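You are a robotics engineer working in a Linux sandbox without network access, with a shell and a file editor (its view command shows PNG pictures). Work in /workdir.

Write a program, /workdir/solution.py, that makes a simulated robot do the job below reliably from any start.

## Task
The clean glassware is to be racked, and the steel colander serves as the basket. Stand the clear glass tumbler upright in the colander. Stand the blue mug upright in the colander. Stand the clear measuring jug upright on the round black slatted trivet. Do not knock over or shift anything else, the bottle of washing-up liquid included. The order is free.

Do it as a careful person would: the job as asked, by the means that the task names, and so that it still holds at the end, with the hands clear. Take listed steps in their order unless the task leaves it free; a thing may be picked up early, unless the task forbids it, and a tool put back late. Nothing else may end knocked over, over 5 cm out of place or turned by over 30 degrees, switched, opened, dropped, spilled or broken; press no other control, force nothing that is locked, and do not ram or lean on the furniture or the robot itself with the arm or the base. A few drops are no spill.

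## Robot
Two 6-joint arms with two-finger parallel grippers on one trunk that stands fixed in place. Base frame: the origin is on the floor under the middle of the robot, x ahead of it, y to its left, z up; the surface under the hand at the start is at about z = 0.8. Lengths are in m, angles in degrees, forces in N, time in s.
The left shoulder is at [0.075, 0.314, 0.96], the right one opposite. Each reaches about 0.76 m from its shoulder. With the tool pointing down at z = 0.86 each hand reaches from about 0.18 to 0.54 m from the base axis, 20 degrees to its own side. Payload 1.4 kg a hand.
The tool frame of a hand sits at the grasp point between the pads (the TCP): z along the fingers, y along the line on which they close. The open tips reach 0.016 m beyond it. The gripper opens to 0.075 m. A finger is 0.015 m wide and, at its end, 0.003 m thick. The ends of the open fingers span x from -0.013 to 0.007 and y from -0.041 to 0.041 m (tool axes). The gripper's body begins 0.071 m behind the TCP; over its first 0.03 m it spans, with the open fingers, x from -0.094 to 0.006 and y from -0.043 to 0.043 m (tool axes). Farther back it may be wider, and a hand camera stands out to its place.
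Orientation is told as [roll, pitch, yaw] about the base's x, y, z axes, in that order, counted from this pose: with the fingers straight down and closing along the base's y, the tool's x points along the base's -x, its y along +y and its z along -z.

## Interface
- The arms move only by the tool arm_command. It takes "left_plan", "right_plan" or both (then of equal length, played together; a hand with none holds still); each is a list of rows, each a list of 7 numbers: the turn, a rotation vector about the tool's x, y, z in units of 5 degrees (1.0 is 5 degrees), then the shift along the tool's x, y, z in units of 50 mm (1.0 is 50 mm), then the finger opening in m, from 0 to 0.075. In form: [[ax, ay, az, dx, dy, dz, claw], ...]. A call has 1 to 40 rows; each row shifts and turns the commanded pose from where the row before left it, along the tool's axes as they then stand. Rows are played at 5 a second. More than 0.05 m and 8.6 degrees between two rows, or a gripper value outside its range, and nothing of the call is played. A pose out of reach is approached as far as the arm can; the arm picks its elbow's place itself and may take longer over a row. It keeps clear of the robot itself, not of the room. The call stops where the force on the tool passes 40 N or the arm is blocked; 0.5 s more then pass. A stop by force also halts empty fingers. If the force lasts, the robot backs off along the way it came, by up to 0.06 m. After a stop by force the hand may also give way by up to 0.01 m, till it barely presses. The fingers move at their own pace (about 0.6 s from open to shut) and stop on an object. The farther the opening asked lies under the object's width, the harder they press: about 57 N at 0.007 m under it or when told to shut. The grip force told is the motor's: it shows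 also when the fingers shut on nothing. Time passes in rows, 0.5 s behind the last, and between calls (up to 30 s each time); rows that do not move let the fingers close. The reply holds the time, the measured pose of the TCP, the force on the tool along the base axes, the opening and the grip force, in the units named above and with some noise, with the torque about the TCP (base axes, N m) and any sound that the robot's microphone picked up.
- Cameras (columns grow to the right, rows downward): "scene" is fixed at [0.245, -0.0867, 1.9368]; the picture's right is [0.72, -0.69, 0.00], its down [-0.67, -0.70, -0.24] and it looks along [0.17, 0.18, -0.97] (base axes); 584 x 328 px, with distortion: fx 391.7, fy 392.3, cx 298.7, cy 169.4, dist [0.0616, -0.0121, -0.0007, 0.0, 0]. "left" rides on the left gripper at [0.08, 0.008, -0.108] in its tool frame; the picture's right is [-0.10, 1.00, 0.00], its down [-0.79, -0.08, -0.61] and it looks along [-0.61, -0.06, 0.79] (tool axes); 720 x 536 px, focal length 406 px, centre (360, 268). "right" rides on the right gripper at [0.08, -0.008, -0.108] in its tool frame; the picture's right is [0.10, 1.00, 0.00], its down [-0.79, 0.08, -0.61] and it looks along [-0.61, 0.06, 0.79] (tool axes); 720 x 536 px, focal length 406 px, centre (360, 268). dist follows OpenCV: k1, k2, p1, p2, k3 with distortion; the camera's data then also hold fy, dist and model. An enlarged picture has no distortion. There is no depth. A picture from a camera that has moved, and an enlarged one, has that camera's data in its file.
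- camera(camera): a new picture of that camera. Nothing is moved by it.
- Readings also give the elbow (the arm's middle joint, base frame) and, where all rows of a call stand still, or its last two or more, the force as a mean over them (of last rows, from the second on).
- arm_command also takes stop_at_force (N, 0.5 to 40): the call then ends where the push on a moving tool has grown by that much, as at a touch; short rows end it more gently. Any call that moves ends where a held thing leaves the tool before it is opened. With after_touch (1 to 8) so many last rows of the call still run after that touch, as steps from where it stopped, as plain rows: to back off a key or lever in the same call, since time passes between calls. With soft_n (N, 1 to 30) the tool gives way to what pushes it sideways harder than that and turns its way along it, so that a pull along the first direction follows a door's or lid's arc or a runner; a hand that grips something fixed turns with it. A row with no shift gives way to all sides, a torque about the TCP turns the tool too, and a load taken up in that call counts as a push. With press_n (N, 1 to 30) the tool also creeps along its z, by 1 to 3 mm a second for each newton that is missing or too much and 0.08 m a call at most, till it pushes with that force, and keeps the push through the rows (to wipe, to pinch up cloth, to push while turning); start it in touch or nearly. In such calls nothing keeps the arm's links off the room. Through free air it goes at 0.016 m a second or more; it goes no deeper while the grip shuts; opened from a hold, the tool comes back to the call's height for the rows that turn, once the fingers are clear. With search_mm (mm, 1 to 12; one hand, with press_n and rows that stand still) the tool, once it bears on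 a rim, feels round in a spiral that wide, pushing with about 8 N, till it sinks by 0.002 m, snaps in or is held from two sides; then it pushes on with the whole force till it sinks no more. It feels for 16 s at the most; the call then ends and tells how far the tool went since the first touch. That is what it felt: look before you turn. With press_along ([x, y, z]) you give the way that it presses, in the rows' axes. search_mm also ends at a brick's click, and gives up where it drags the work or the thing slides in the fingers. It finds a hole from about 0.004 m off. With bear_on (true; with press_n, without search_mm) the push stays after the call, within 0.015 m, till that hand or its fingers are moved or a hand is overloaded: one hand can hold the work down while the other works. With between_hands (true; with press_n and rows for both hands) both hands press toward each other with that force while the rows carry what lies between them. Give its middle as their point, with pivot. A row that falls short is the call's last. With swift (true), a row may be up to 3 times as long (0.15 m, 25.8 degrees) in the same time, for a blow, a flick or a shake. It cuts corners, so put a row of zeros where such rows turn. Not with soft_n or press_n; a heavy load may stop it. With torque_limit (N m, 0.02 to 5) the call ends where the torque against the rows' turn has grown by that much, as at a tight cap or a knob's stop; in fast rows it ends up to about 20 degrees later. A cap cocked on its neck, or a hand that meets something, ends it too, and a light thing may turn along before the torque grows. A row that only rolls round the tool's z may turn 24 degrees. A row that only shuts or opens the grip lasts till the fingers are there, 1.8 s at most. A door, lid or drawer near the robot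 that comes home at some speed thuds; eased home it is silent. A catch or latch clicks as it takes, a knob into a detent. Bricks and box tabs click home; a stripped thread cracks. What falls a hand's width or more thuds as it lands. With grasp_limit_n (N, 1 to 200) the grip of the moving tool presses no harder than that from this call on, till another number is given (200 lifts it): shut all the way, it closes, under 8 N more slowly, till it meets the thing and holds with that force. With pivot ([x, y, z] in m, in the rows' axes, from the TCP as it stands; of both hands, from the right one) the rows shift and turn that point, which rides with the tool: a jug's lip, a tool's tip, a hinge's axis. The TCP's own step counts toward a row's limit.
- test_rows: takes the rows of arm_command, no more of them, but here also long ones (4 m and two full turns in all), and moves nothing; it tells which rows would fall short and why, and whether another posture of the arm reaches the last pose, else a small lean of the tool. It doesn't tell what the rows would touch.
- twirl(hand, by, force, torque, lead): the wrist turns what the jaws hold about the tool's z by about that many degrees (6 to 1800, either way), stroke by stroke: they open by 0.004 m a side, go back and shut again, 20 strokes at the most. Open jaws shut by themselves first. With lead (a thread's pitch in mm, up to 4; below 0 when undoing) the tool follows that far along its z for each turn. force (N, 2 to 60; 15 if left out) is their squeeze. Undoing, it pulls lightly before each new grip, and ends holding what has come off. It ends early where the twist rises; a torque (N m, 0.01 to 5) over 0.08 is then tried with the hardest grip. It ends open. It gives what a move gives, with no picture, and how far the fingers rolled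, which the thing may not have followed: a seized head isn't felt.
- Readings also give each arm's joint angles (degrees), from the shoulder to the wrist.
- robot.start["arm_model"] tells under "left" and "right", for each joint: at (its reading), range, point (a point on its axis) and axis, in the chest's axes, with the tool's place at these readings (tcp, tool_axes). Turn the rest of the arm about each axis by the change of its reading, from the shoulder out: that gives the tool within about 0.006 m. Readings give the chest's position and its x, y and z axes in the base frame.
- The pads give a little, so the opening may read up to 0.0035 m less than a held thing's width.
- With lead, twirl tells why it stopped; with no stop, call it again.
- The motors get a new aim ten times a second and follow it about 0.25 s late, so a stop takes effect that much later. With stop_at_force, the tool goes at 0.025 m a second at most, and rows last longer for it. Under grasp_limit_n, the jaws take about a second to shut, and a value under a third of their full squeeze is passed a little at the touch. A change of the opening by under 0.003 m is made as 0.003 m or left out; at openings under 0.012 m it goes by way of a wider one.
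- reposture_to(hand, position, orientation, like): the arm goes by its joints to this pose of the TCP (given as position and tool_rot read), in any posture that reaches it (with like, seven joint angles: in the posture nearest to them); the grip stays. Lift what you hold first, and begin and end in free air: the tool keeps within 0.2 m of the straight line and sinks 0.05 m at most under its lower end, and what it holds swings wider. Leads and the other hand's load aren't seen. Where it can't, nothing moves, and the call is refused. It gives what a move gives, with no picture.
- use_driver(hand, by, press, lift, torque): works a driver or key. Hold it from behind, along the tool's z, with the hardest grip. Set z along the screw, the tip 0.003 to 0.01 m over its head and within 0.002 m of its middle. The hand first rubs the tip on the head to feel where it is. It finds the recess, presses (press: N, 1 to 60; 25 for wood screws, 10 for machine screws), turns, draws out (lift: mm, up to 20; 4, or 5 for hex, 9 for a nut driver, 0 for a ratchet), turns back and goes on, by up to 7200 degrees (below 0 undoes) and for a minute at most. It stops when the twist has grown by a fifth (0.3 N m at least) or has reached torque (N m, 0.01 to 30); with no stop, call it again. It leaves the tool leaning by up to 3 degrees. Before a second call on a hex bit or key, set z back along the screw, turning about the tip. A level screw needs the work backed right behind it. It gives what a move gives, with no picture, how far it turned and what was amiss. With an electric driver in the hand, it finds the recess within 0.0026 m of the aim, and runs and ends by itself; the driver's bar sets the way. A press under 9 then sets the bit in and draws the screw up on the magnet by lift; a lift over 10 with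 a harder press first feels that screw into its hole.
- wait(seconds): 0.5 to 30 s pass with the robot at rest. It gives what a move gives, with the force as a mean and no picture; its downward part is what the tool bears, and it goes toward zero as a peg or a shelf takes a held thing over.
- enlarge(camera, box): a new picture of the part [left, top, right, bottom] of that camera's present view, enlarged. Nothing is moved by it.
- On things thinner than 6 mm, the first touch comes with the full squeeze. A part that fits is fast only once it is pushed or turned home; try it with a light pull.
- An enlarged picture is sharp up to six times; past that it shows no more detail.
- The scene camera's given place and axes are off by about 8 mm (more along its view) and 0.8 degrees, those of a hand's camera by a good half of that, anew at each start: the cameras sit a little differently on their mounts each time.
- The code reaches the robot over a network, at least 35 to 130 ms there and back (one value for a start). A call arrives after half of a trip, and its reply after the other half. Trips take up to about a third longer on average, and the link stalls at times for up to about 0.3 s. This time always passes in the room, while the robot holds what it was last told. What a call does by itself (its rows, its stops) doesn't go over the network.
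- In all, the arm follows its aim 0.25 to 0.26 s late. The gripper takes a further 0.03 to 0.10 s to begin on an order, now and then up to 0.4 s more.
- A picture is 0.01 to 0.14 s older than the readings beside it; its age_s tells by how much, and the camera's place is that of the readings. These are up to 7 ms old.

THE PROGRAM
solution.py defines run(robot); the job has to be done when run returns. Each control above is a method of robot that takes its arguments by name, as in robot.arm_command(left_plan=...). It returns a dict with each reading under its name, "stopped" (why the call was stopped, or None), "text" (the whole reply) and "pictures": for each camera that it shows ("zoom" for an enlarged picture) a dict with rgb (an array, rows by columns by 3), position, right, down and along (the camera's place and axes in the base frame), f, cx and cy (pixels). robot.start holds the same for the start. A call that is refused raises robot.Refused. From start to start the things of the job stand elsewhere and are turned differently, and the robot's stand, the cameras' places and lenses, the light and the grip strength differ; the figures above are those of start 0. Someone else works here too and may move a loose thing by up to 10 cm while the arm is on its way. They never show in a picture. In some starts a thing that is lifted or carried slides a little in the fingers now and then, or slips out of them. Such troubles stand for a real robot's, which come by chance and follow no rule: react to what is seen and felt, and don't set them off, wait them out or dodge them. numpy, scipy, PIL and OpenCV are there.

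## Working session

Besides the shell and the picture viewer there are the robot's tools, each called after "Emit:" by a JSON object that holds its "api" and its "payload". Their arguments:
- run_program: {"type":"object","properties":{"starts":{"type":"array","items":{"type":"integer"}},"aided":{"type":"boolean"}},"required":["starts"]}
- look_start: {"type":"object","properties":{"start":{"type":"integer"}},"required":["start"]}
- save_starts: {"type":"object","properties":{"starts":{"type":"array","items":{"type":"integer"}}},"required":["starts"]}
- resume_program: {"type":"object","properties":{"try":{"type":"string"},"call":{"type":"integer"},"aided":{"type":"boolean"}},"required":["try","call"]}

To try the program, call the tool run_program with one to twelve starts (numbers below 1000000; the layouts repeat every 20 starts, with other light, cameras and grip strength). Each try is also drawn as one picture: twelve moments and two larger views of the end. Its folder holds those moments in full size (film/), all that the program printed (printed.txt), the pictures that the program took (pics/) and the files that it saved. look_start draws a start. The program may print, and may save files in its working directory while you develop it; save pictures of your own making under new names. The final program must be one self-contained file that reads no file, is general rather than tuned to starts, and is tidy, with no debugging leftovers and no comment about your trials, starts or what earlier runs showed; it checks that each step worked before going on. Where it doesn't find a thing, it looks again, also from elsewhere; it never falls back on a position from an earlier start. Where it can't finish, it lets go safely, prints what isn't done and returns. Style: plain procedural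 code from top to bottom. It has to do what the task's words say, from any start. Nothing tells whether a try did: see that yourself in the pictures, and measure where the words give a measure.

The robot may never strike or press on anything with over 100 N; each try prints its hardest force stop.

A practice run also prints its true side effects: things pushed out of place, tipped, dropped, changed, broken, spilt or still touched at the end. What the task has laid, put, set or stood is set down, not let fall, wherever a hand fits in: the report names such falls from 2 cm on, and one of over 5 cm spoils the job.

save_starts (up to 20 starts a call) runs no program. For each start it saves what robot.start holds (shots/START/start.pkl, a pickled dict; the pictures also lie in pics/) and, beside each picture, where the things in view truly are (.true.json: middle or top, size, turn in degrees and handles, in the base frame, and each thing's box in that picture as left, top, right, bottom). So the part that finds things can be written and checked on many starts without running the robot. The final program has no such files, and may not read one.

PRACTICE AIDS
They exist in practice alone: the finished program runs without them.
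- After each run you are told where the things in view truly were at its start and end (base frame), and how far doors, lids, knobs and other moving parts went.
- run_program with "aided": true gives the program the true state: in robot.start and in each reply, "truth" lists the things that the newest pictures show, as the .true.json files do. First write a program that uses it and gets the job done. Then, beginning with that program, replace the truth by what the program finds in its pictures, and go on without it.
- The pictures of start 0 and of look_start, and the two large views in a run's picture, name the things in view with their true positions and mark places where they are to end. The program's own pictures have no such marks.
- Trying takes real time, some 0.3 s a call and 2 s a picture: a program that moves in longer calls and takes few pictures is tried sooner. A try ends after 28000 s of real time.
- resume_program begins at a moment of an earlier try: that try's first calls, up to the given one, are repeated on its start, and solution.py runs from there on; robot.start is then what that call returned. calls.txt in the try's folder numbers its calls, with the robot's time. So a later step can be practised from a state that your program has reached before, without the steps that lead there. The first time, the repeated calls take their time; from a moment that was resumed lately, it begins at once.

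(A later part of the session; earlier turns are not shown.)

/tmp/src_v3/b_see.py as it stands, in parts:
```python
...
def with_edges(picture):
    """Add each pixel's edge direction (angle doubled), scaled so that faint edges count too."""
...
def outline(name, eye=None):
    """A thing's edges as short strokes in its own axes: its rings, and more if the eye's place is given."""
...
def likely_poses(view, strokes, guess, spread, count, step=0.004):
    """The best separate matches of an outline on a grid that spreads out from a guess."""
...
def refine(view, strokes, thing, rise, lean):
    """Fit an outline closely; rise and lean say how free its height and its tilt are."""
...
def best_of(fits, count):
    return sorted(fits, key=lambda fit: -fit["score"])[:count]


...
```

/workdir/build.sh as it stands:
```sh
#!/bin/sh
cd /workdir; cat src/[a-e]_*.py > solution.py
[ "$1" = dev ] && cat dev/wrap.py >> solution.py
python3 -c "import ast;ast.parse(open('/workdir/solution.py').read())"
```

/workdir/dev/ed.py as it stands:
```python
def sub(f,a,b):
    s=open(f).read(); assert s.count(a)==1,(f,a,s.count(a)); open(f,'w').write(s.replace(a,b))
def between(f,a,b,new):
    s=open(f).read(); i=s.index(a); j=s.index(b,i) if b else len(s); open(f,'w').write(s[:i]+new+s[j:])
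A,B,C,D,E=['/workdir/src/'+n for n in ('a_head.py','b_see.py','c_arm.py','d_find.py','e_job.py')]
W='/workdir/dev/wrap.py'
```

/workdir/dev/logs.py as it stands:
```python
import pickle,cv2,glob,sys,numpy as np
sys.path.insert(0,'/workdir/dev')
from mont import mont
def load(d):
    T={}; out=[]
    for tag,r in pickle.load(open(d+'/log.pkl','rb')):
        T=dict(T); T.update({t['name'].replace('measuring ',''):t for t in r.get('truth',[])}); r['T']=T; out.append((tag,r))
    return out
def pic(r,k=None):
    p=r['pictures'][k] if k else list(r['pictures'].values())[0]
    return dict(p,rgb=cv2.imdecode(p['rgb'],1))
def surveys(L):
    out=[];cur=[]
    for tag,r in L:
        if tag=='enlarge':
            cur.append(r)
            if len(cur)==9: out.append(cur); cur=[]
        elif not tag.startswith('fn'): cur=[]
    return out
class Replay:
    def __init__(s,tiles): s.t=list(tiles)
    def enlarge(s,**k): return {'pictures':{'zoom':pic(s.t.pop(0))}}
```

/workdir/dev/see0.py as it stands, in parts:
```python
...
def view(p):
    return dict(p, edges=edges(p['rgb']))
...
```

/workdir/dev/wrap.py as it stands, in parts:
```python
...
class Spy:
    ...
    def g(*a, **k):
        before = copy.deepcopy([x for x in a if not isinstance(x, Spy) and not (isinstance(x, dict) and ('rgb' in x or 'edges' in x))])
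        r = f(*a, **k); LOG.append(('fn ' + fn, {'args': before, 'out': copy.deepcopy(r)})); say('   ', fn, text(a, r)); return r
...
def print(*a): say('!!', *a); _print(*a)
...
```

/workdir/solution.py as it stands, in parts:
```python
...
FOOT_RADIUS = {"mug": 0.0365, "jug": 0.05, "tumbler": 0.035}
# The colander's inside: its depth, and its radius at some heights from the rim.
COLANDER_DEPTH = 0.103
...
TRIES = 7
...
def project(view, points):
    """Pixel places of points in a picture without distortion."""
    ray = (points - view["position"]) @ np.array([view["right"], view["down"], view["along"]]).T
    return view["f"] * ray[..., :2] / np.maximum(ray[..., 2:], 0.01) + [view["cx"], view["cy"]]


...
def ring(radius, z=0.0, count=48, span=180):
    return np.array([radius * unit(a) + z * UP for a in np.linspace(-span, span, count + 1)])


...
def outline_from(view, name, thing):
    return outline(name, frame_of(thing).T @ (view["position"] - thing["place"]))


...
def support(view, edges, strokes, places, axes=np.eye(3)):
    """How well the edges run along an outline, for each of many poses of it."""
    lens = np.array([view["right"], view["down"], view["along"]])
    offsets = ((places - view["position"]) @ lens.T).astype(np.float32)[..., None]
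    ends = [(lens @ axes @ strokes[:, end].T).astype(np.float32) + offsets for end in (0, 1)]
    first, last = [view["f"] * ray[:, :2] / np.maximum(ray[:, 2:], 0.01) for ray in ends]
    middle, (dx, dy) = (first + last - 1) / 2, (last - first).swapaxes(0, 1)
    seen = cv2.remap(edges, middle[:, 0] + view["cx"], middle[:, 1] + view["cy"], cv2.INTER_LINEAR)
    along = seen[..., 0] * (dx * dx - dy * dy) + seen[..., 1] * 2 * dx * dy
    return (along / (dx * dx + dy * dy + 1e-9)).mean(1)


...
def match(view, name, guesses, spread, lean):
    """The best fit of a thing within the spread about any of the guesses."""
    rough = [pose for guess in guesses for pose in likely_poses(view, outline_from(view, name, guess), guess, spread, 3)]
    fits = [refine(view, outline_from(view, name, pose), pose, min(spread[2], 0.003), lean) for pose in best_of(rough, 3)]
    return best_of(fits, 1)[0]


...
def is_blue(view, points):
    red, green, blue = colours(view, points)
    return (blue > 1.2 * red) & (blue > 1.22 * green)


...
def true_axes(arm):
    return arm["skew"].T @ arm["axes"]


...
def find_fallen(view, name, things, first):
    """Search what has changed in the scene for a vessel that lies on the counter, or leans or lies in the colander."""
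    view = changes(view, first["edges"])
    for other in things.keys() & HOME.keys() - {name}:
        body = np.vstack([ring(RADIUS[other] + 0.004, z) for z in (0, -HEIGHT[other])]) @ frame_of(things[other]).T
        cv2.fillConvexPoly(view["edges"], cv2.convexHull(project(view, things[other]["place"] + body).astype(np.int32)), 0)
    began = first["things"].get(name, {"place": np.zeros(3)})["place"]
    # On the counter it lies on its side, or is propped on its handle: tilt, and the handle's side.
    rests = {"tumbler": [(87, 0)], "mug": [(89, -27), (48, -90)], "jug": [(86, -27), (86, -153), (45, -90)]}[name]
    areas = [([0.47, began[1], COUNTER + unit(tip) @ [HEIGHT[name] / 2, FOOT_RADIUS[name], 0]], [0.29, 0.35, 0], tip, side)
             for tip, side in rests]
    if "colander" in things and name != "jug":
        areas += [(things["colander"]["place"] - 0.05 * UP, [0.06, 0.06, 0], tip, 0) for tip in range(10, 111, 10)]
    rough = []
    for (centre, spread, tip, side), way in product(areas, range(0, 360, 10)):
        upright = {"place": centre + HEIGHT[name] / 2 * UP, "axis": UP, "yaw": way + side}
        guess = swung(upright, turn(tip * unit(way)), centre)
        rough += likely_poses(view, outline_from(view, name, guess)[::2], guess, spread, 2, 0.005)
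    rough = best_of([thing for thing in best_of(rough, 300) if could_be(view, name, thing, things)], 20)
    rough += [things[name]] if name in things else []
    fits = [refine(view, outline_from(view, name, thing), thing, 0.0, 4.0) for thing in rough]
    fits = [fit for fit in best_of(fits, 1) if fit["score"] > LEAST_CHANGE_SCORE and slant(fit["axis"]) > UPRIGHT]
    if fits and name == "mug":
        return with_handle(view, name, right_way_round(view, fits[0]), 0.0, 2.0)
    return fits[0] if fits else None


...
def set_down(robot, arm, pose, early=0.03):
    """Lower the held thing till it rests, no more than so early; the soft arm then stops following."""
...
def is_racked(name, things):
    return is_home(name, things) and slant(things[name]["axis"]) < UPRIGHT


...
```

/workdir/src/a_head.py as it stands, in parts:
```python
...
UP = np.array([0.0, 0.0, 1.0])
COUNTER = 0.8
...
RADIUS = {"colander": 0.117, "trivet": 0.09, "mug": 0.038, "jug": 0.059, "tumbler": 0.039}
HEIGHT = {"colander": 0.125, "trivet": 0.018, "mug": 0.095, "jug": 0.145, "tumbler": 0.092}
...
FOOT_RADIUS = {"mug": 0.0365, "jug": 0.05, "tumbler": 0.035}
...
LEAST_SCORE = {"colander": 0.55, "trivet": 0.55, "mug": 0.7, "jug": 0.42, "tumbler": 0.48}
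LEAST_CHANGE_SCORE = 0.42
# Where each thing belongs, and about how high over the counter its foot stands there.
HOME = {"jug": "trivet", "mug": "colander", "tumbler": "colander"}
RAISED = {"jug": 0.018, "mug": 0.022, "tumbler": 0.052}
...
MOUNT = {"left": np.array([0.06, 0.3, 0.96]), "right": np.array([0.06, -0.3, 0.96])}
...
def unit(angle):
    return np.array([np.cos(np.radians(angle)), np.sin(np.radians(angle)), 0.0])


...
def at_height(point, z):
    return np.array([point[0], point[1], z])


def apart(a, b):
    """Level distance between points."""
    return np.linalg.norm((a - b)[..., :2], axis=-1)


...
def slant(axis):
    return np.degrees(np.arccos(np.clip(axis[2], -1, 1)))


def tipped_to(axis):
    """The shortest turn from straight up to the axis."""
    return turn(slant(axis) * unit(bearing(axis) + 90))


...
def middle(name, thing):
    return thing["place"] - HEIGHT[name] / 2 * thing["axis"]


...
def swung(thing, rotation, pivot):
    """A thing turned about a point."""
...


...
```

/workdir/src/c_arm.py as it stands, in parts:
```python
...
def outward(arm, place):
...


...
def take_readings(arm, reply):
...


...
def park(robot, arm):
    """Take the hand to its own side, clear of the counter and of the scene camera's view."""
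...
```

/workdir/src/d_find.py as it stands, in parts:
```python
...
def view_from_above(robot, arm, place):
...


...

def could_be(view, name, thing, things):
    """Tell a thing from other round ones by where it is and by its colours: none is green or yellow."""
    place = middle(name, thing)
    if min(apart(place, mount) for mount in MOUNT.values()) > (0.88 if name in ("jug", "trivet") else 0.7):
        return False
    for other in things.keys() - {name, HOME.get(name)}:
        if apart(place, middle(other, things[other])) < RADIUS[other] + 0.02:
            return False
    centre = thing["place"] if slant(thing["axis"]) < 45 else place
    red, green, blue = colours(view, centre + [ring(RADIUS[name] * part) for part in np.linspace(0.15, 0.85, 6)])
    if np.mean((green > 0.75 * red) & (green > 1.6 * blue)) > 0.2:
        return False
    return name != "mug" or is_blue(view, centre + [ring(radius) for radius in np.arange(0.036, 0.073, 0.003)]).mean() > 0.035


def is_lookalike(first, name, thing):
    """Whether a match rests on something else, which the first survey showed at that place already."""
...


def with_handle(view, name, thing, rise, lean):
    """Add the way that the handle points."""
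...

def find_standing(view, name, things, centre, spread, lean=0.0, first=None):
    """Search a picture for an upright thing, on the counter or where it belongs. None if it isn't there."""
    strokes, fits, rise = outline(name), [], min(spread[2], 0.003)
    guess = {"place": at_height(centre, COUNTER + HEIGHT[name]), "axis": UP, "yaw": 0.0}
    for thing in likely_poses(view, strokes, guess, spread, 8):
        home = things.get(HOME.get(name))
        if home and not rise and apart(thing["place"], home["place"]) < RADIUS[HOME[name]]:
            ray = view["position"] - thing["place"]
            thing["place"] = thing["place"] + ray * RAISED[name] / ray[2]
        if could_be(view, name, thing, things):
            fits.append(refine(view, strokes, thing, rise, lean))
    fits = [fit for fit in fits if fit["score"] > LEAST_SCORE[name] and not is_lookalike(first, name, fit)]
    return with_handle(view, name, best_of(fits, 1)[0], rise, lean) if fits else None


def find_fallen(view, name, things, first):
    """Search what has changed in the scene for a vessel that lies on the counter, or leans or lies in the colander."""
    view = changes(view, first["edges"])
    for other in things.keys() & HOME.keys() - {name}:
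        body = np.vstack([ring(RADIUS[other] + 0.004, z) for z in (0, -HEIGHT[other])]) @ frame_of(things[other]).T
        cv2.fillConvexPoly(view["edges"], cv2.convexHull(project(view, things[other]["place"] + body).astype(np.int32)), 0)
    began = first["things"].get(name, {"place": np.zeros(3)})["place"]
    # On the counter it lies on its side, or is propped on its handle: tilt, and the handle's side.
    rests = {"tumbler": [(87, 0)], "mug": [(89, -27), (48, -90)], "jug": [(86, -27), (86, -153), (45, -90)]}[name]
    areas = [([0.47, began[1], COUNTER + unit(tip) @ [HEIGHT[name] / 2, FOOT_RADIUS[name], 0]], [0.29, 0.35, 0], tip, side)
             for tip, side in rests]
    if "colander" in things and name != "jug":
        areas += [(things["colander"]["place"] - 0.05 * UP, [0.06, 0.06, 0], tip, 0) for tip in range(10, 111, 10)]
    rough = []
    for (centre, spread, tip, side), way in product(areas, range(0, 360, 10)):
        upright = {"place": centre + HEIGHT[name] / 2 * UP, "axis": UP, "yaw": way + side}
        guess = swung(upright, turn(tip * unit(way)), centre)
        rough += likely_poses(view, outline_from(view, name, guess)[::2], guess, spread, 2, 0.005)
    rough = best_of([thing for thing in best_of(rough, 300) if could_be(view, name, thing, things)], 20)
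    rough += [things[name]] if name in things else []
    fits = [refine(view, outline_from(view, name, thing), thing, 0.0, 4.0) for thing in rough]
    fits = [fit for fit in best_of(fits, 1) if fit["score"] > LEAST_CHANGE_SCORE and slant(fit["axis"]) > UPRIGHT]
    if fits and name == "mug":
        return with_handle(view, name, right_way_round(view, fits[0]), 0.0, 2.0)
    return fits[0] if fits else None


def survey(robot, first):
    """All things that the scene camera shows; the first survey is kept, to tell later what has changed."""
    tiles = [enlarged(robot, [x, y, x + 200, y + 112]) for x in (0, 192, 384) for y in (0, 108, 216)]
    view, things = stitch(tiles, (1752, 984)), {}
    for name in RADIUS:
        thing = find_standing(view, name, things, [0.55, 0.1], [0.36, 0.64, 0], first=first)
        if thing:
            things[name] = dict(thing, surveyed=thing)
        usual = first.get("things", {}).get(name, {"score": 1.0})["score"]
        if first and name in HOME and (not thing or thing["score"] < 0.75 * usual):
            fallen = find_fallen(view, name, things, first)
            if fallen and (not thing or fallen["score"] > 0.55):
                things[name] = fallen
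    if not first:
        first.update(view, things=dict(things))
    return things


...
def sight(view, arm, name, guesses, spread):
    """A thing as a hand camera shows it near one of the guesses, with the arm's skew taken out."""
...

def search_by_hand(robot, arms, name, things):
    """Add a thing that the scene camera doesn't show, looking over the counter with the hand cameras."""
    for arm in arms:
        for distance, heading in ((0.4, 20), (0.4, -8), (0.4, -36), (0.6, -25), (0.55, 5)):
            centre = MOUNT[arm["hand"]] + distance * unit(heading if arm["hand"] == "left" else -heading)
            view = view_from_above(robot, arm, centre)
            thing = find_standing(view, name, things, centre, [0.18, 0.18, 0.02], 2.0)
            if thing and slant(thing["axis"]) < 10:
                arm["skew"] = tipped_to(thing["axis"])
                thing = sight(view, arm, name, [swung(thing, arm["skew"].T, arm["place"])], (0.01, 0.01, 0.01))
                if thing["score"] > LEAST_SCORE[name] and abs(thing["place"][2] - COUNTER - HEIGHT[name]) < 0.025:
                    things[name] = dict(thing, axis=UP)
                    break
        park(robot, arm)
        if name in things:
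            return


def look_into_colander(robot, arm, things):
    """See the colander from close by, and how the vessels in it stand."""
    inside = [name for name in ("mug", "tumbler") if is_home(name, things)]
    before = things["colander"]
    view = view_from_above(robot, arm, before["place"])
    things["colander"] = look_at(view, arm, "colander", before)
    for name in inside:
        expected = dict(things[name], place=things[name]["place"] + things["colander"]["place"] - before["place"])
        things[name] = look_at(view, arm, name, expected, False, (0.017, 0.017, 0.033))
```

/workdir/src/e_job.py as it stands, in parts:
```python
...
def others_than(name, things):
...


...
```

```bash
cd /workdir; cp -r src /tmp/src_v4; cat > /tmp/e.py <<'EOF'
import sys; sys.path.insert(0,'/workdir/dev')
from ed import *
between(D,'def search_by_hand(','def look_into_colander(','''def stands_free(name, thing, things):
    """Whether a thing is upright at the height that it has on the counter, and clear of the others."""
    if any(apart(thing["place"], middle(other, things[other])) < RADIUS[other] + 0.03 for other in things):
        return False
    return slant(thing["axis"]) < 5 and abs(thing["place"][2] - COUNTER - HEIGHT[name]) < 0.015


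def find_by_hand(view, arm, name, things, centre):
    """Search a hand camera's picture for a thing that stands on the counter. None if it isn't there."""
    thing = find_standing(view, name, things, centre, [0.18, 0.18, 0.02], 2.0)
    if not thing or slant(thing["axis"]) > 10:
        return None
    skew = tipped_to(thing["axis"])
    thing = sight(view, dict(arm, skew=skew), name, [swung(thing, skew.T, arm["place"])], (0.01, 0.01, 0.01))
    return dict(thing, axis=UP) if thing["score"] > LEAST_SCORE[name] and stands_free(name, thing, things) else None


def search_by_hand(robot, arms, name, things):
    """Add a thing that the scene camera doesn't show, looking over the counter with the hand cameras."""
    for arm in arms:
        for distance, heading in ((0.4, 20), (0.4, -8), (0.4, -36), (0.6, -25), (0.55, 5)):
            centre = MOUNT[arm["hand"]] + distance * unit(heading if arm["hand"] == "left" else -heading)
            thing = find_by_hand(view_from_above(robot, arm, centre), arm, name, things, centre)
            if thing:
                things[name] = thing
                break
        park(robot, arm)
        if name in things:
            return


''')
sub(D,'''areas = [([0.47, began[1], COUNTER + unit(tip) @ [HEIGHT[name] / 2, FOOT_RADIUS[name], 0]], [0.29, 0.35, 0], tip, side)''','''areas = [([0.47, began[1], COUNTER + unit(tip) @ [HEIGHT[name] / 2, FOOT_RADIUS[name], 0]], [0.29, 0.4, 0], tip, side)''')
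EOF
python3 /tmp/e.py; cat > dev/hs.py <<'EOF'
# offline test of the hand search on the hand pictures of a run
import sys,time; sys.path.insert(0,'/workdir/dev')
from logs import *
from multiprocessing import Pool
cv2.setNumThreads(1)
exec(''.join(open('/workdir/src/'+n).read() for n in ('a_head.py','b_see.py','c_arm.py','d_find.py','e_job.py')))
np.set_printoptions(precision=3,suppress=True,linewidth=200)
J=[]
for d in sys.argv[1:]:
    L=load('/workdir/runs/'+d); th={}; last=None
    for tag,r in L:
        if tag=='fn survey': th=r['out']
        if tag=='arm_command': last=r
        if tag=='camera' and 'scene' not in r['pictures']:
            h=list(r['pictures'])[0]
            if last[h+'_width']>0.07: J.append((d,h,r,last,th))
def one(i):
    d,h,r,last,th=J[i]; arm={'hand':h,'skew':np.eye(3),'held':None}; take_readings(arm,last)
    v=with_edges(pic(r)); c=arm['place']+0.1*unit(outward(arm,arm['place'])); out=[]
    for n in RADIUS:
        t=r['T'].get(n); p=np.array(t['centre'])-{'mug':.019,'jug':.0145}.get(n,0)*unit(t['yaw'])+HEIGHT[n]/2*UP if t else np.full(3,9.)
        f=find_by_hand(v,arm,n,others_than(n,th),c); near=apart(p,c)<0.13 and t['tilt']<5 and abs(p[2]-COUNTER-HEIGHT[n])<.01
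        if f: out.append(f"{n} {'ok' if apart(f['place'],p)<.03 else 'FALSE'} s{f['score']:.2f} {np.round((f['place']-p)*1000)}")
        elif near: out.append(f'{n} missed d{apart(p,c):.2f}')
    return i,d,h,c.round(2)[:2],out
with Pool(2) as p:
    for x in p.imap(one,range(min(len(J),24))): print(*x)
EOF
time python3 dev/hs.py 025_start108
```

```text
0 025_start108 left [0.44 0.44] []
1 025_start108 left [0.46 0.24] []
2 025_start108 left [0.39 0.07] ['colander missed d0.11']
3 025_start108 left [0.53 0.07] ['colander missed d0.03']
4 025_start108 left [0.44 0.44] []
5 025_start108 left [0.46 0.25] []
6 025_start108 left [0.39 0.07] ['colander missed d0.12']
7 025_start108 left [0.6  0.05] ['colander missed d0.10']
8 025_start108 left [0.61 0.35] ['jug FALSE s0.58 [536. 972. 831.]']
9 025_start108 right [ 0.44 -0.44] []
10 025_start108 left [0.53 0.07] ['colander missed d0.03']
11 025_start108 left [0.44 0.44] ['jug FALSE s0.45 [442. 987. 823.]']
12 025_start108 left [0.46 0.25] []
13 025_start108 left [0.39 0.07] ['colander missed d0.12']
14 025_start108 left [0.6  0.05] ['colander FALSE s0.65 [ 37. -45.  -4.]']
15 025_start108 left [0.61 0.35] []
16 025_start108 right [ 0.44 -0.44] []
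17 025_start108 right [ 0.46 -0.25] ['colander FALSE s0.56 [ 134. -266.  -12.]']
18 025_start108 right [ 0.39 -0.07] ['colander ok s0.90 [ -9. -15.   1.]']
19 025_start108 right [ 0.6  -0.05] ['trivet ok s0.97 [-4. -7.  2.]']
20 025_start108 right [ 0.61 -0.35] []
21 025_start108 left [0.53 0.08] ['colander missed d0.03']
22 025_start108 left [0.44 0.44] []
23 025_start108 left [0.46 0.24] []
real	0m53.346s
user	1m41.340s
sys	0m1.325s
```

```bash
cd /workdir; cat > /tmp/e.py <<'EOF'
import sys; sys.path.insert(0,'/workdir/dev')
from ed import *
between(D,'def could_be(','    centre = thing["place"] if','''def has_room(name, thing, things):
    """Whether a thing is in reach and clear of the others, but for those that belong with it."""
    place = middle(name, thing)
    if min(apart(place, mount) for mount in MOUNT.values()) > (0.88 if name in ("jug", "trivet") else 0.7):
        return False
    return all(apart(place, middle(other, things[other])) > RADIUS[other] + 0.02
               for other in things if name not in (other, HOME.get(other)) and other != HOME.get(name))


def could_be(view, name, thing, things):
    """Tell a thing from other round ones by where it is and by its colours: none is green or yellow."""
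    if not has_room(name, thing, things):
        return False
''')
sub(D,'''centre = thing["place"] if slant(thing["axis"]) < 45 else place''','''centre = thing["place"] if slant(thing["axis"]) < 45 else middle(name, thing)''')
between(D,'def stands_free(','def find_by_hand(','')
sub(D,'''    return dict(thing, axis=UP) if thing["score"] > LEAST_SCORE[name] and stands_free(name, thing, things) else None
''','''    on_counter = slant(thing["axis"]) < 5 and abs(thing["place"][2] - COUNTER - HEIGHT[name]) < 0.015
    return dict(thing, axis=UP) if thing["score"] > LEAST_CLOSE_SCORE and on_counter and has_room(name, thing, things) else None
''')
sub(A,'LEAST_CHANGE_SCORE = 0.42\n','LEAST_CHANGE_SCORE, LEAST_CLOSE_SCORE = 0.42, 0.68\n')
sub('/workdir/dev/hs.py',"last[h+'_width']>0.07","last[h+'_width']>0.035 and last[h+'_position'][2]>1.0")
EOF
python3 /tmp/e.py; time python3 dev/hs.py 018_start103 018_start104 018_start106 018_start110 018_start114
```

```text
0 018_start103 right [ 0.56 -0.36] []
1 018_start103 right [ 0.55 -0.35] ['jug ok s0.71 [-1.  3.  4.]']
2 018_start103 right [ 0.62 -0.34] []
3 018_start103 right [ 0.62 -0.33] ['jug ok s0.76 [-1.  3.  4.]']
4 018_start103 right [ 0.52 -0.28] ['jug missed d0.02']
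5 018_start103 left [ 0.47 -0.03] ['colander ok s1.21 [-1. 11.  6.]']
6 018_start103 left [ 0.47 -0.03] ['colander ok s1.27 [-1. 11.  6.]']
7 018_start103 left [ 0.47 -0.04] ['colander ok s1.15 [-1. 11.  7.]']
8 018_start104 right [ 0.52 -0.22] ['jug FALSE s0.71 [221.  33.  -7.]']
9 018_start104 right [ 0.58 -0.15] ['trivet ok s1.10 [  3. -11.  -2.]', 'jug missed d0.03']
10 018_start104 right [ 0.52 -0.23] ['jug missed d0.01']
11 018_start104 left [0.55 0.09] ['colander ok s1.09 [-11.   0.  11.]']
12 018_start104 left [0.56 0.09] ['colander ok s1.11 [-12.  -1.  12.]']
13 018_start104 left [0.55 0.09] ['colander ok s1.13 [-12.   0.  11.]']
14 018_start106 right [ 0.56 -0.31] ['trivet ok s0.94 [-3.  9.  4.]', 'jug missed d0.04']
15 018_start106 right [ 0.56 -0.31] ['jug missed d0.04']
16 018_start106 right [ 0.55 -0.3 ] ['jug missed d0.03']
17 018_start106 left [0.49 0.03] ['colander ok s1.14 [-6. -1.  4.]']
18 018_start106 left [0.49 0.03] ['colander ok s1.14 [-6. -1.  4.]']
19 018_start106 left [0.49 0.03] ['colander ok s1.16 [-6. -1.  4.]']
20 018_start110 right [ 0.51 -0.22] ['jug missed d0.07']
21 018_start110 left [0.49 0.01] ['colander ok s1.17 [-4.  1.  3.]']
22 018_start110 left [0.49 0.01] ['colander ok s1.13 [-4.  2.  4.]']
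23 018_start110 left [0.49 0.01] ['colander ok s1.11 [-4.  1.  4.]']
real	0m51.520s
user	1m38.414s
sys	0m1.729s
```

```bash
cd /workdir; cat > dev/hs2.py <<'EOF'
import sys,time; sys.path.insert(0,'/workdir/dev')
from logs import *
from multiprocessing import Pool
cv2.setNumThreads(1)
exec(''.join(open('/workdir/src/'+n).read() for n in ('a_head.py','b_see.py','c_arm.py','d_find.py','e_job.py')))
np.set_printoptions(precision=3,suppress=True,linewidth=200)
J=[]
for d in sys.argv[1:]:
    L=load('/workdir/runs/'+d); th={}; last=None
    for tag,r in L:
        if tag=='fn survey': th=r['out']
        if tag=='arm_command': last=r
        if tag=='camera' and 'scene' not in r['pictures']:
            h=list(r['pictures'])[0]
            if last[h+'_width']>0.035 and last[h+'_position'][2]>0.975: J.append((d,h,r,last,th))
def one(i):
    d,h,r,last,th=J[i]; arm={'hand':h,'skew':np.eye(3),'held':None}; take_readings(arm,last)
    v=with_edges(pic(r)); c=arm['place']+0.1*unit(outward(arm,arm['place'])); out=[]
    for n in HOME:
        t=r['T'].get(n); p=np.array(t['centre'])-{'mug':.019,'jug':.0145}.get(n,0)*unit(t['yaw'])+HEIGHT[n]/2*UP if t else np.full(3,9.)
        near=apart(p,c)<0.15 and t['tilt']<5 and abs(p[2]-COUNTER-HEIGHT[n])<.01
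        f=find_standing(v,n,others_than(n,th),c,[0.18,0.18,0.02],2.0)
        if f:
            skew=tipped_to(f['axis']); g=sight(v,dict(arm,skew=skew),n,[swung(f,skew.T,arm['place'])],(0.01,0.01,0.01))
            ok=apart(g['place'],p)<.03
            if ok and near or not ok and g['score']>.45: out.append(f"{n} {'ok' if ok else 'FALSE'} s{f['score']:.2f}/{g['score']:.2f} sl{slant(f['axis']):.0f}/{slant(g['axis']):.0f} dz{(g['place'][2]-COUNTER-HEIGHT[n])*1000:.0f}")
        elif near: out.append(f'{n} missed')
    return i,d[-3:],out
with Pool(2) as p:
    R=[o for x in p.imap(one,range(len(J))) for o in x[2]]
print('\n'.join(sorted(R)))
EOF
time python3 dev/hs2.py 018_start103 018_start104 018_start106 018_start110 018_start114 | paste - - - | column -t -s$'\t'
```

```text
bash: column: command not found

real	0m39.492s
user	1m14.686s
sys	0m1.094s
```

```bash
cd /workdir; python3 dev/hs2.py 018_start103 018_start104 018_start106 018_start110 018_start114 | paste -d'|' - - - 
```

```text
jug FALSE s0.46/0.46 sl2/0 dz-15|jug FALSE s0.53/0.46 sl2/0 dz-39|jug FALSE s0.57/0.46 sl4/5 dz14
jug FALSE s0.60/0.49 sl7/0 dz-55|jug FALSE s0.64/0.51 sl3/0 dz-10|jug FALSE s0.69/0.57 sl11/0 dz-43
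jug FALSE s0.71/0.56 sl5/1 dz-33|jug FALSE s0.76/0.59 sl3/0 dz-28|jug FALSE s0.76/0.60 sl4/0 dz-24
jug FALSE s0.81/0.61 sl2/1 dz-1|jug FALSE s0.85/0.55 sl1/0 dz3|jug FALSE s0.88/0.52 sl2/1 dz-23
jug FALSE s0.92/0.59 sl3/0 dz-11|jug FALSE s0.92/0.60 sl3/1 dz-11|jug FALSE s0.93/0.64 sl6/0 dz-17
jug FALSE s0.94/0.63 sl2/0 dz4|jug FALSE s0.97/0.56 sl2/0 dz1|jug FALSE s1.00/0.65 sl0/0 dz-1
jug FALSE s1.01/0.65 sl2/1 dz7|jug FALSE s1.02/0.59 sl2/0 dz-13|jug FALSE s1.07/0.71 sl2/4 dz-7
jug ok s0.73/0.69 sl3/0 dz-1|jug ok s0.75/0.71 sl1/0 dz3|jug ok s0.78/0.76 sl2/0 dz3
jug ok s0.92/0.78 sl1/0 dz0|jug ok s0.94/0.97 sl1/0 dz3|jug ok s1.00/0.93 sl1/0 dz2
mug FALSE s1.21/0.68 sl8/1 dz38|tumbler FALSE s0.53/0.45 sl2/22 dz11|tumbler FALSE s0.53/0.46 sl2/24 dz2
tumbler FALSE s0.55/0.48 sl14/6 dz-11|tumbler FALSE s0.59/0.46 sl17/3 dz16|tumbler FALSE s0.75/0.60 sl4/9 dz-28
tumbler FALSE s0.82/0.52 sl10/2 dz20|tumbler FALSE s0.83/0.87 sl8/8 dz27|tumbler FALSE s0.87/0.73 sl8/1 dz-49
tumbler FALSE s0.87/0.87 sl9/6 dz44|tumbler FALSE s0.90/0.72 sl13/2 dz-21|tumbler FALSE s0.92/0.58 sl12/5 dz-18
tumbler FALSE s0.94/0.63 sl3/1 dz27|tumbler FALSE s0.96/0.71 sl3/1 dz39|tumbler FALSE s1.01/0.63 sl17/16 dz46
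tumbler FALSE s1.06/0.74 sl4/3 dz16|tumbler FALSE s1.07/0.68 sl2/2 dz33|tumbler FALSE s1.09/0.69 sl3/2 dz25
tumbler FALSE s1.13/0.73 sl1/3 dz24|tumbler FALSE s1.16/0.72 sl1/4 dz27|tumbler FALSE s1.17/0.77 sl1/1 dz22
tumbler FALSE s1.18/0.71 sl2/3 dz30|tumbler FALSE s1.24/0.81 sl1/1 dz21|tumbler FALSE s1.26/0.70 sl5/3 dz35
tumbler FALSE s1.28/0.82 sl1/1 dz25|tumbler FALSE s1.28/0.93 sl0/1 dz38|tumbler FALSE s1.37/0.77 sl4/2 dz24
tumbler FALSE s1.37/0.85 sl3/2 dz21|tumbler FALSE s1.47/0.80 sl4/3 dz34|
```

```bash
cd /workdir; cat > /tmp/e.py <<'EOF'
import sys; sys.path.insert(0,'/workdir/dev')
from ed import *
between(D,'def find_standing(','def find_fallen(','''def find_standing(view, name, things, centre, spread, lean):
    """Search a picture for an upright thing, on the counter or where it belongs. Returns the matches, best first."""
    strokes, fits, rise = outline(name), [], min(spread[2], 0.003)
    guess = {"place": at_height(centre, COUNTER + HEIGHT[name]), "axis": UP, "yaw": 0.0}
    for thing in likely_poses(view, strokes, guess, spread, 8):
        home = things.get(HOME.get(name))
        if home and not rise and apart(thing["place"], home["place"]) < RADIUS[HOME[name]]:
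            ray = view["position"] - thing["place"]
            thing["place"] = thing["place"] + ray * RAISED[name] / ray[2]
        if could_be(view, name, thing, things):
            fits.append(refine(view, strokes, thing, rise, lean))
    return [with_handle(view, name, fit, rise, lean) for fit in best_of(fits, 8) if fit["score"] > LEAST_SCORE[name]]


''')
sub(D,'''        thing = find_standing(view, name, things, [0.55, 0.1], [0.36, 0.64, 0], first=first)
''','''        fits = find_standing(view, name, things, [0.55, 0.1], [0.36, 0.64, 0], 0.0)
        thing = next((fit for fit in fits if not is_lookalike(first, name, fit)), None)
''')
between(D,'def find_by_hand(','def search_by_hand(','''def find_by_hand(view, arm, name, things, centre):
    """Search a hand camera's picture for a thing that stands on the counter. None if it isn't there."""
    for fit in find_standing(view, name, things, centre, [0.18, 0.18, 0.02], 2.0):
        skew = tipped_to(fit["axis"])
        thing = sight(view, dict(arm, skew=skew), name, [swung(fit, skew.T, arm["place"])], (0.01, 0.01, 0.01))
        level = slant(fit["axis"]) < 10 and slant(thing["axis"]) < 3
        on_counter = abs(thing["place"][2] - COUNTER - HEIGHT[name]) < 0.014
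        if thing["score"] > LEAST_CLOSE_SCORE and level and on_counter and has_room(name, thing, things):
            return dict(thing, axis=UP)
    return None


''')
sub('/workdir/dev/hs.py',"last[h+'_position'][2]>1.0","last[h+'_position'][2]>0.955")
sub('/workdir/dev/hs.py',"    for x in p.imap(one,range(min(len(J),24))): print(*x)","    R=sorted(o for x in p.imap(one,range(len(J))) for o in x[-1])\nimport collections; print(collections.Counter(' '.join(o.split()[:2]) for o in R)); print([o for o in R if 'FALSE' in o])")
EOF
python3 /tmp/e.py; time python3 dev/hs.py 018_start103 018_start104 018_start106 018_start110 018_start114 025_start108
```

```text
Counter({'colander ok': 33, 'jug ok': 14, 'mug ok': 8, 'colander missed': 6, 'trivet ok': 5, 'tumbler ok': 5, 'colander FALSE': 3, 'jug missed': 3, 'trivet FALSE': 3, 'tumbler FALSE': 3, 'tumbler missed': 3, 'jug FALSE': 2, 'mug FALSE': 1, 'mug missed': 1})
['colander FALSE s0.74 [  79. -448.   -8.]', 'colander FALSE s1.29 [ 124. -568.   10.]', 'colander FALSE s1.35 [ 101. -588.   -2.]', 'jug FALSE s0.69 [230.  34.  -9.]', 'jug FALSE s0.72 [430. 113. 838.]', 'mug FALSE s0.96 [ 12. -28. -30.]', 'trivet FALSE s0.74 [-60. -24.   5.]', 'trivet FALSE s0.75 [-389.  229.   -4.]', 'trivet FALSE s0.75 [-84. -36.  -2.]', 'tumbler FALSE s0.71 [ 353. -940.    5.]', 'tumbler FALSE s0.81 [ 131. -211.  -35.]', 'tumbler FALSE s0.81 [ 232. -857.   19.]']
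real	3m27.628s
user	6m45.827s
sys	0m2.607s
```

```bash
cd /workdir; cat > /tmp/e.py <<'EOF'
import sys; sys.path.insert(0,'/workdir/dev')
from ed import *
between(D,'def search_by_hand(','def look_into_colander(','''def search_by_hand(robot, arms, name, things, first):
    """Add a thing that the scene camera doesn't show, looking over the counter with the hand cameras."""
    began = first["things"].get(name)
    for arm in arms:
        for distance, heading in ((0.4, 20), (0.4, -8), (0.4, -36), (0.6, -25), (0.55, 5)):
            centre = MOUNT[arm["hand"]] + distance * unit(heading if arm["hand"] == "left" else -heading)
            if began and apart(centre, began["place"]) > 0.28:
                continue
            thing = find_by_hand(view_from_above(robot, arm, centre), arm, name, things, centre)
            if thing:
                things[name] = thing
                break
        park(robot, arm)
        if name in things:
            return


''')
sub(E,'search_by_hand(robot, arms, name, things)','search_by_hand(robot, arms, name, things, first)')
EOF
python3 /tmp/e.py; ./build.sh dev; (time python3 dev/sv.py /tmp/lying.pkl) 2>&1 | tail -40
```

```text
1 015_start0 15s ['tumbler ok tilt 88@51 vs 87 s0.67']
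2 015_start0 21s ['mug yaw 72 vs 45.0 home False', 'tumbler ok tilt 88@51 vs 87 s0.67']
3 015_start0 37s ['mug yaw 72 vs 45.0 home False', 'jug ok tilt 88@72 vs 86 s0.78', 'tumbler ok tilt 88@51 vs 87 s0.67']
4 015_start0 32s ['mug yaw 72 vs 45.0 home False', 'jug ok tilt 88@72 vs 86 s0.75', 'tumbler ok tilt 88@51 vs 87 s0.67']
6 015_start3 15s ['tumbler ok tilt 88@84 vs 87 s0.59']
7 015_start3 22s ['mug ok tilt 50@70 vs 49 s0.89', 'tumbler ok tilt 88@84 vs 87 s0.60']
8 015_start3 19s ['mug ok tilt 51@71 vs 49 s0.89', 'tumbler ok tilt 88@84 vs 87 s0.61']
10 015_start6 15s ['tumbler ok tilt 87@118 vs 87 s0.68']
11 015_start6 19s ['mug yaw 51 vs 26.0 home False', 'tumbler ok tilt 87@118 vs 87 s0.68']
12 015_start6 13s ['tumbler ok tilt 87@118 vs 87 s0.68']
13 015_start6 10s ['tumbler ok tilt 87@118 vs 87 s0.68']
15 015_start12 16s ['jug yaw 79 vs 106.0 home False']
17 010_start15 14s ['tumbler ok tilt 88@82 vs 87 s0.67']
18 010_start15 13s ['tumbler ok tilt 88@82 vs 87 s0.67']
colander [0.88 0.89 0.92 1.02 1.11]
trivet [0.86 0.96 1.   1.29 1.55]
mug [0.89 0.89 1.18 1.39 1.57]
jug [0.7  0.75 0.85 0.97 1.14]
tumbler [0.59 0.6  0.67 0.67 1.13]
time [13.1465038  36.53565715]

real	2m31.089s
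user	4m28.197s
sys	0m23.836s
```

```bash
cd /workdir; ./build.sh; awk 'length>120{print FILENAME": "FNR": "length": "$0}' src/*.py; python3 -m pyflakes solution.py 2>&1 | head; python3 - <<'EOF'
import ast,re
s=open('/workdir/solution.py').read(); t=ast.parse(s)
names=[n.name for n in t.body if isinstance(n,(ast.FunctionDef,ast.ClassDef))]
for n in t.body:
    if isinstance(n,ast.Assign):
        for x in ast.walk(n.targets[0]):
            if isinstance(x,ast.Name): names.append(x.id)
print([n for n in names if len(re.findall(r'\b'+n+r'\b',s))<2])
fn=set(names)
for f in t.body:
    if isinstance(f,ast.FunctionDef):
        loc={x.id for x in ast.walk(f) if isinstance(x,ast.Name) and isinstance(x.ctx,ast.Store)}|{a.arg for a in f.args.args}
        used={x.id for x in ast.walk(f) if isinstance(x,ast.Name) and isinstance(x.ctx,ast.Load)}
        if loc&fn or loc-used-{'_'}: print(f.name,'shadows',loc&fn,'unused',loc-used-{'_'})
EOF
```

```text
src/b_see.py: 138: 121:     rough = [pose for guess in guesses for pose in likely_poses(view, outline_from(view, name, guess), guess, spread, 3)]
src/b_see.py: 139: 122:     fits = [refine(view, outline_from(view, name, pose), pose, min(spread[2], 0.003), lean) for pose in best_of(rough, 3)]
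src/d_find.py: 41: 126:     return name != "mug" or is_blue(view, centre + [ring(radius) for radius in np.arange(0.036, 0.073, 0.003)]).mean() > 0.035
src/d_find.py: 57: 125:         handle = np.array([[0.05, 0, -0.012], [0.057, 0, -0.012], [0.066, 0, -0.025], [0.07, 0, -0.025], [0.072, 0, -0.045]])
src/d_find.py: 99: 123:         cv2.fillConvexPoly(view["edges"], cv2.convexHull(project(view, things[other]["place"] + body).astype(np.int32)), 0)
src/d_find.py: 103: 122:     areas = [([0.47, began[1], COUNTER + unit(tip) @ [HEIGHT[name] / 2, FOOT_RADIUS[name], 0]], [0.29, 0.4, 0], tip, side)
src/e_job.py: 204: 129:                 set_down(robot, arm, (at_height(arm["place"], COUNTER + 0.06), true_axes(arm)), arm["place"][2] - COUNTER - 0.05)
src/e_job.py: 400: 126:                 open_names = [name for name in HOME if tries[name] < TRIES and not (placed[name] and is_racked(name, things))]
python3.13: No module named pyflakes
[]
support shadows {'middle'} unused set()
```

```bash
cd /workdir; cat > /tmp/e.py <<'EOF'
import sys; sys.path.insert(0,'/workdir/dev')
from ed import *
sub(B,'''    middle, (dx, dy) = (first + last - 1) / 2, (last - first).swapaxes(0, 1)
    seen = cv2.remap(edges, middle[:, 0] + view["cx"], middle[:, 1] + view["cy"], cv2.INTER_LINEAR)
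''','''    centre, (dx, dy) = (first + last - 1) / 2, (last - first).swapaxes(0, 1)
    seen = cv2.remap(edges, centre[:, 0] + view["cx"], centre[:, 1] + view["cy"], cv2.INTER_LINEAR)
''')
between(B,'    rough = [pose for guess in guesses for pose','    return best_of(fits, 1)[0]','''    rough, rise = [], min(spread[2], 0.003)
    for guess in guesses:
        rough += likely_poses(view, outline_from(view, name, guess), guess, spread, 3)
    fits = [refine(view, outline_from(view, name, pose), pose, rise, lean) for pose in best_of(rough, 3)]
''')
sub(D,'''    return name != "mug" or is_blue(view, centre + [ring(radius) for radius in np.arange(0.036, 0.073, 0.003)]).mean() > 0.035
''','''    around = centre + [ring(radius) for radius in np.arange(0.036, 0.073, 0.003)]
    return name != "mug" or is_blue(view, around).mean() > 0.035
''')
sub(D,'''        handle = np.array([[0.05, 0, -0.012], [0.057, 0, -0.012], [0.066, 0, -0.025], [0.07, 0, -0.025], [0.072, 0, -0.045]])
        blue = is_blue(view, thing["place"] + handle @ frames.swapaxes(1, 2)).sum(1)
''','''        blue = is_blue(view, thing["place"] + MUG_HANDLE @ frames.swapaxes(1, 2)).sum(1)
''')
sub(A,'''# The colander's inside''','''# Points on the mug's handle, from the middle of its rim.
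MUG_HANDLE = np.array([[0.05, 0, -0.012], [0.057, 0, -0.012], [0.066, 0, -0.025],
                       [0.07, 0, -0.025], [0.072, 0, -0.045]])
# The colander's inside''')
sub(D,'''        cv2.fillConvexPoly(view["edges"], cv2.convexHull(project(view, things[other]["place"] + body).astype(np.int32)), 0)
''','''        hull = cv2.convexHull(project(view, things[other]["place"] + body).astype(np.int32))
        cv2.fillConvexPoly(view["edges"], hull, 0)
''')
between(D,'    areas = [([0.47','    if "colander" in things and name','''    areas = []
    for tip, side in rests:
        height = COUNTER + unit(tip) @ [HEIGHT[name] / 2, FOOT_RADIUS[name], 0]
        areas.append(([0.47, began[1], height], [0.29, 0.4, 0], tip, side))
''')
sub(E,'''                set_down(robot, arm, (at_height(arm["place"], COUNTER + 0.06), true_axes(arm)), arm["place"][2] - COUNTER - 0.05)
''','''                low = at_height(arm["place"], COUNTER + 0.06)
                set_down(robot, arm, (low, true_axes(arm)), arm["place"][2] - low[2] + 0.01)
''')
sub(E,'''                open_names = [name for name in HOME if tries[name] < TRIES and not (placed[name] and is_racked(name, things))]
''','''                done = [name for name in HOME if placed[name] and is_racked(name, things)]
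                open_names = [name for name in HOME if name not in done and tries[name] < TRIES]
''')
EOF
python3 /tmp/e.py; ./build.sh; awk 'length>120{print FILENAME": "FNR": "length}' src/*.py; python3 dev/fake.py 0 3 | cut -c1-200; tail -5 solution.py
```

```text
0 172s cpu 1.9 | jug r42 d28 ro82 ti12 g61 > r31 d-176 ro73 ti12 g90 L0 | jug r30 d-145 ro42 ti40 g28 > r60 d-162 ro0 ti40 g29 L0 | mug r32 d89 ro26 ti20 g43 > r47 d66 ro2 ti20 g25 L0 | tum r50 d94 ro
1 174s cpu 2.4 | jug r39 d-23 ro64 ti12 g94 > r30 d-125 ro34 ti12 g94 L0 | jug r26 d-160 ro0 ti40 g14 > r58 d-156 ro0 ti40 g71 L0 | mug r28 d-62 ro17 ti20 g27 > r38 d-145 ro13 ti20 g13 L0 | tum r37 d1
2 182s cpu 2.4 | jug r44 d56 ro54 ti12 g45 > r35 d164 ro54 ti12 g48 L0 | jug r32 d-163 ro19 ti40 g29 > r59 d-146 ro21 ti40 g31 L0 | mug r46 d-32 ro83 ti20 g3 > r54 d-144 ro5 ti20 g10 L0 | tum r42 d99 
    except (Setback, robot.Refused) as setback:
        print(f"Giving up: {setback}")
    for name, home in HOME.items():
        if not is_racked(name, things):
            print(f"Not done: the {name} is not seen standing at the {home}.")
```

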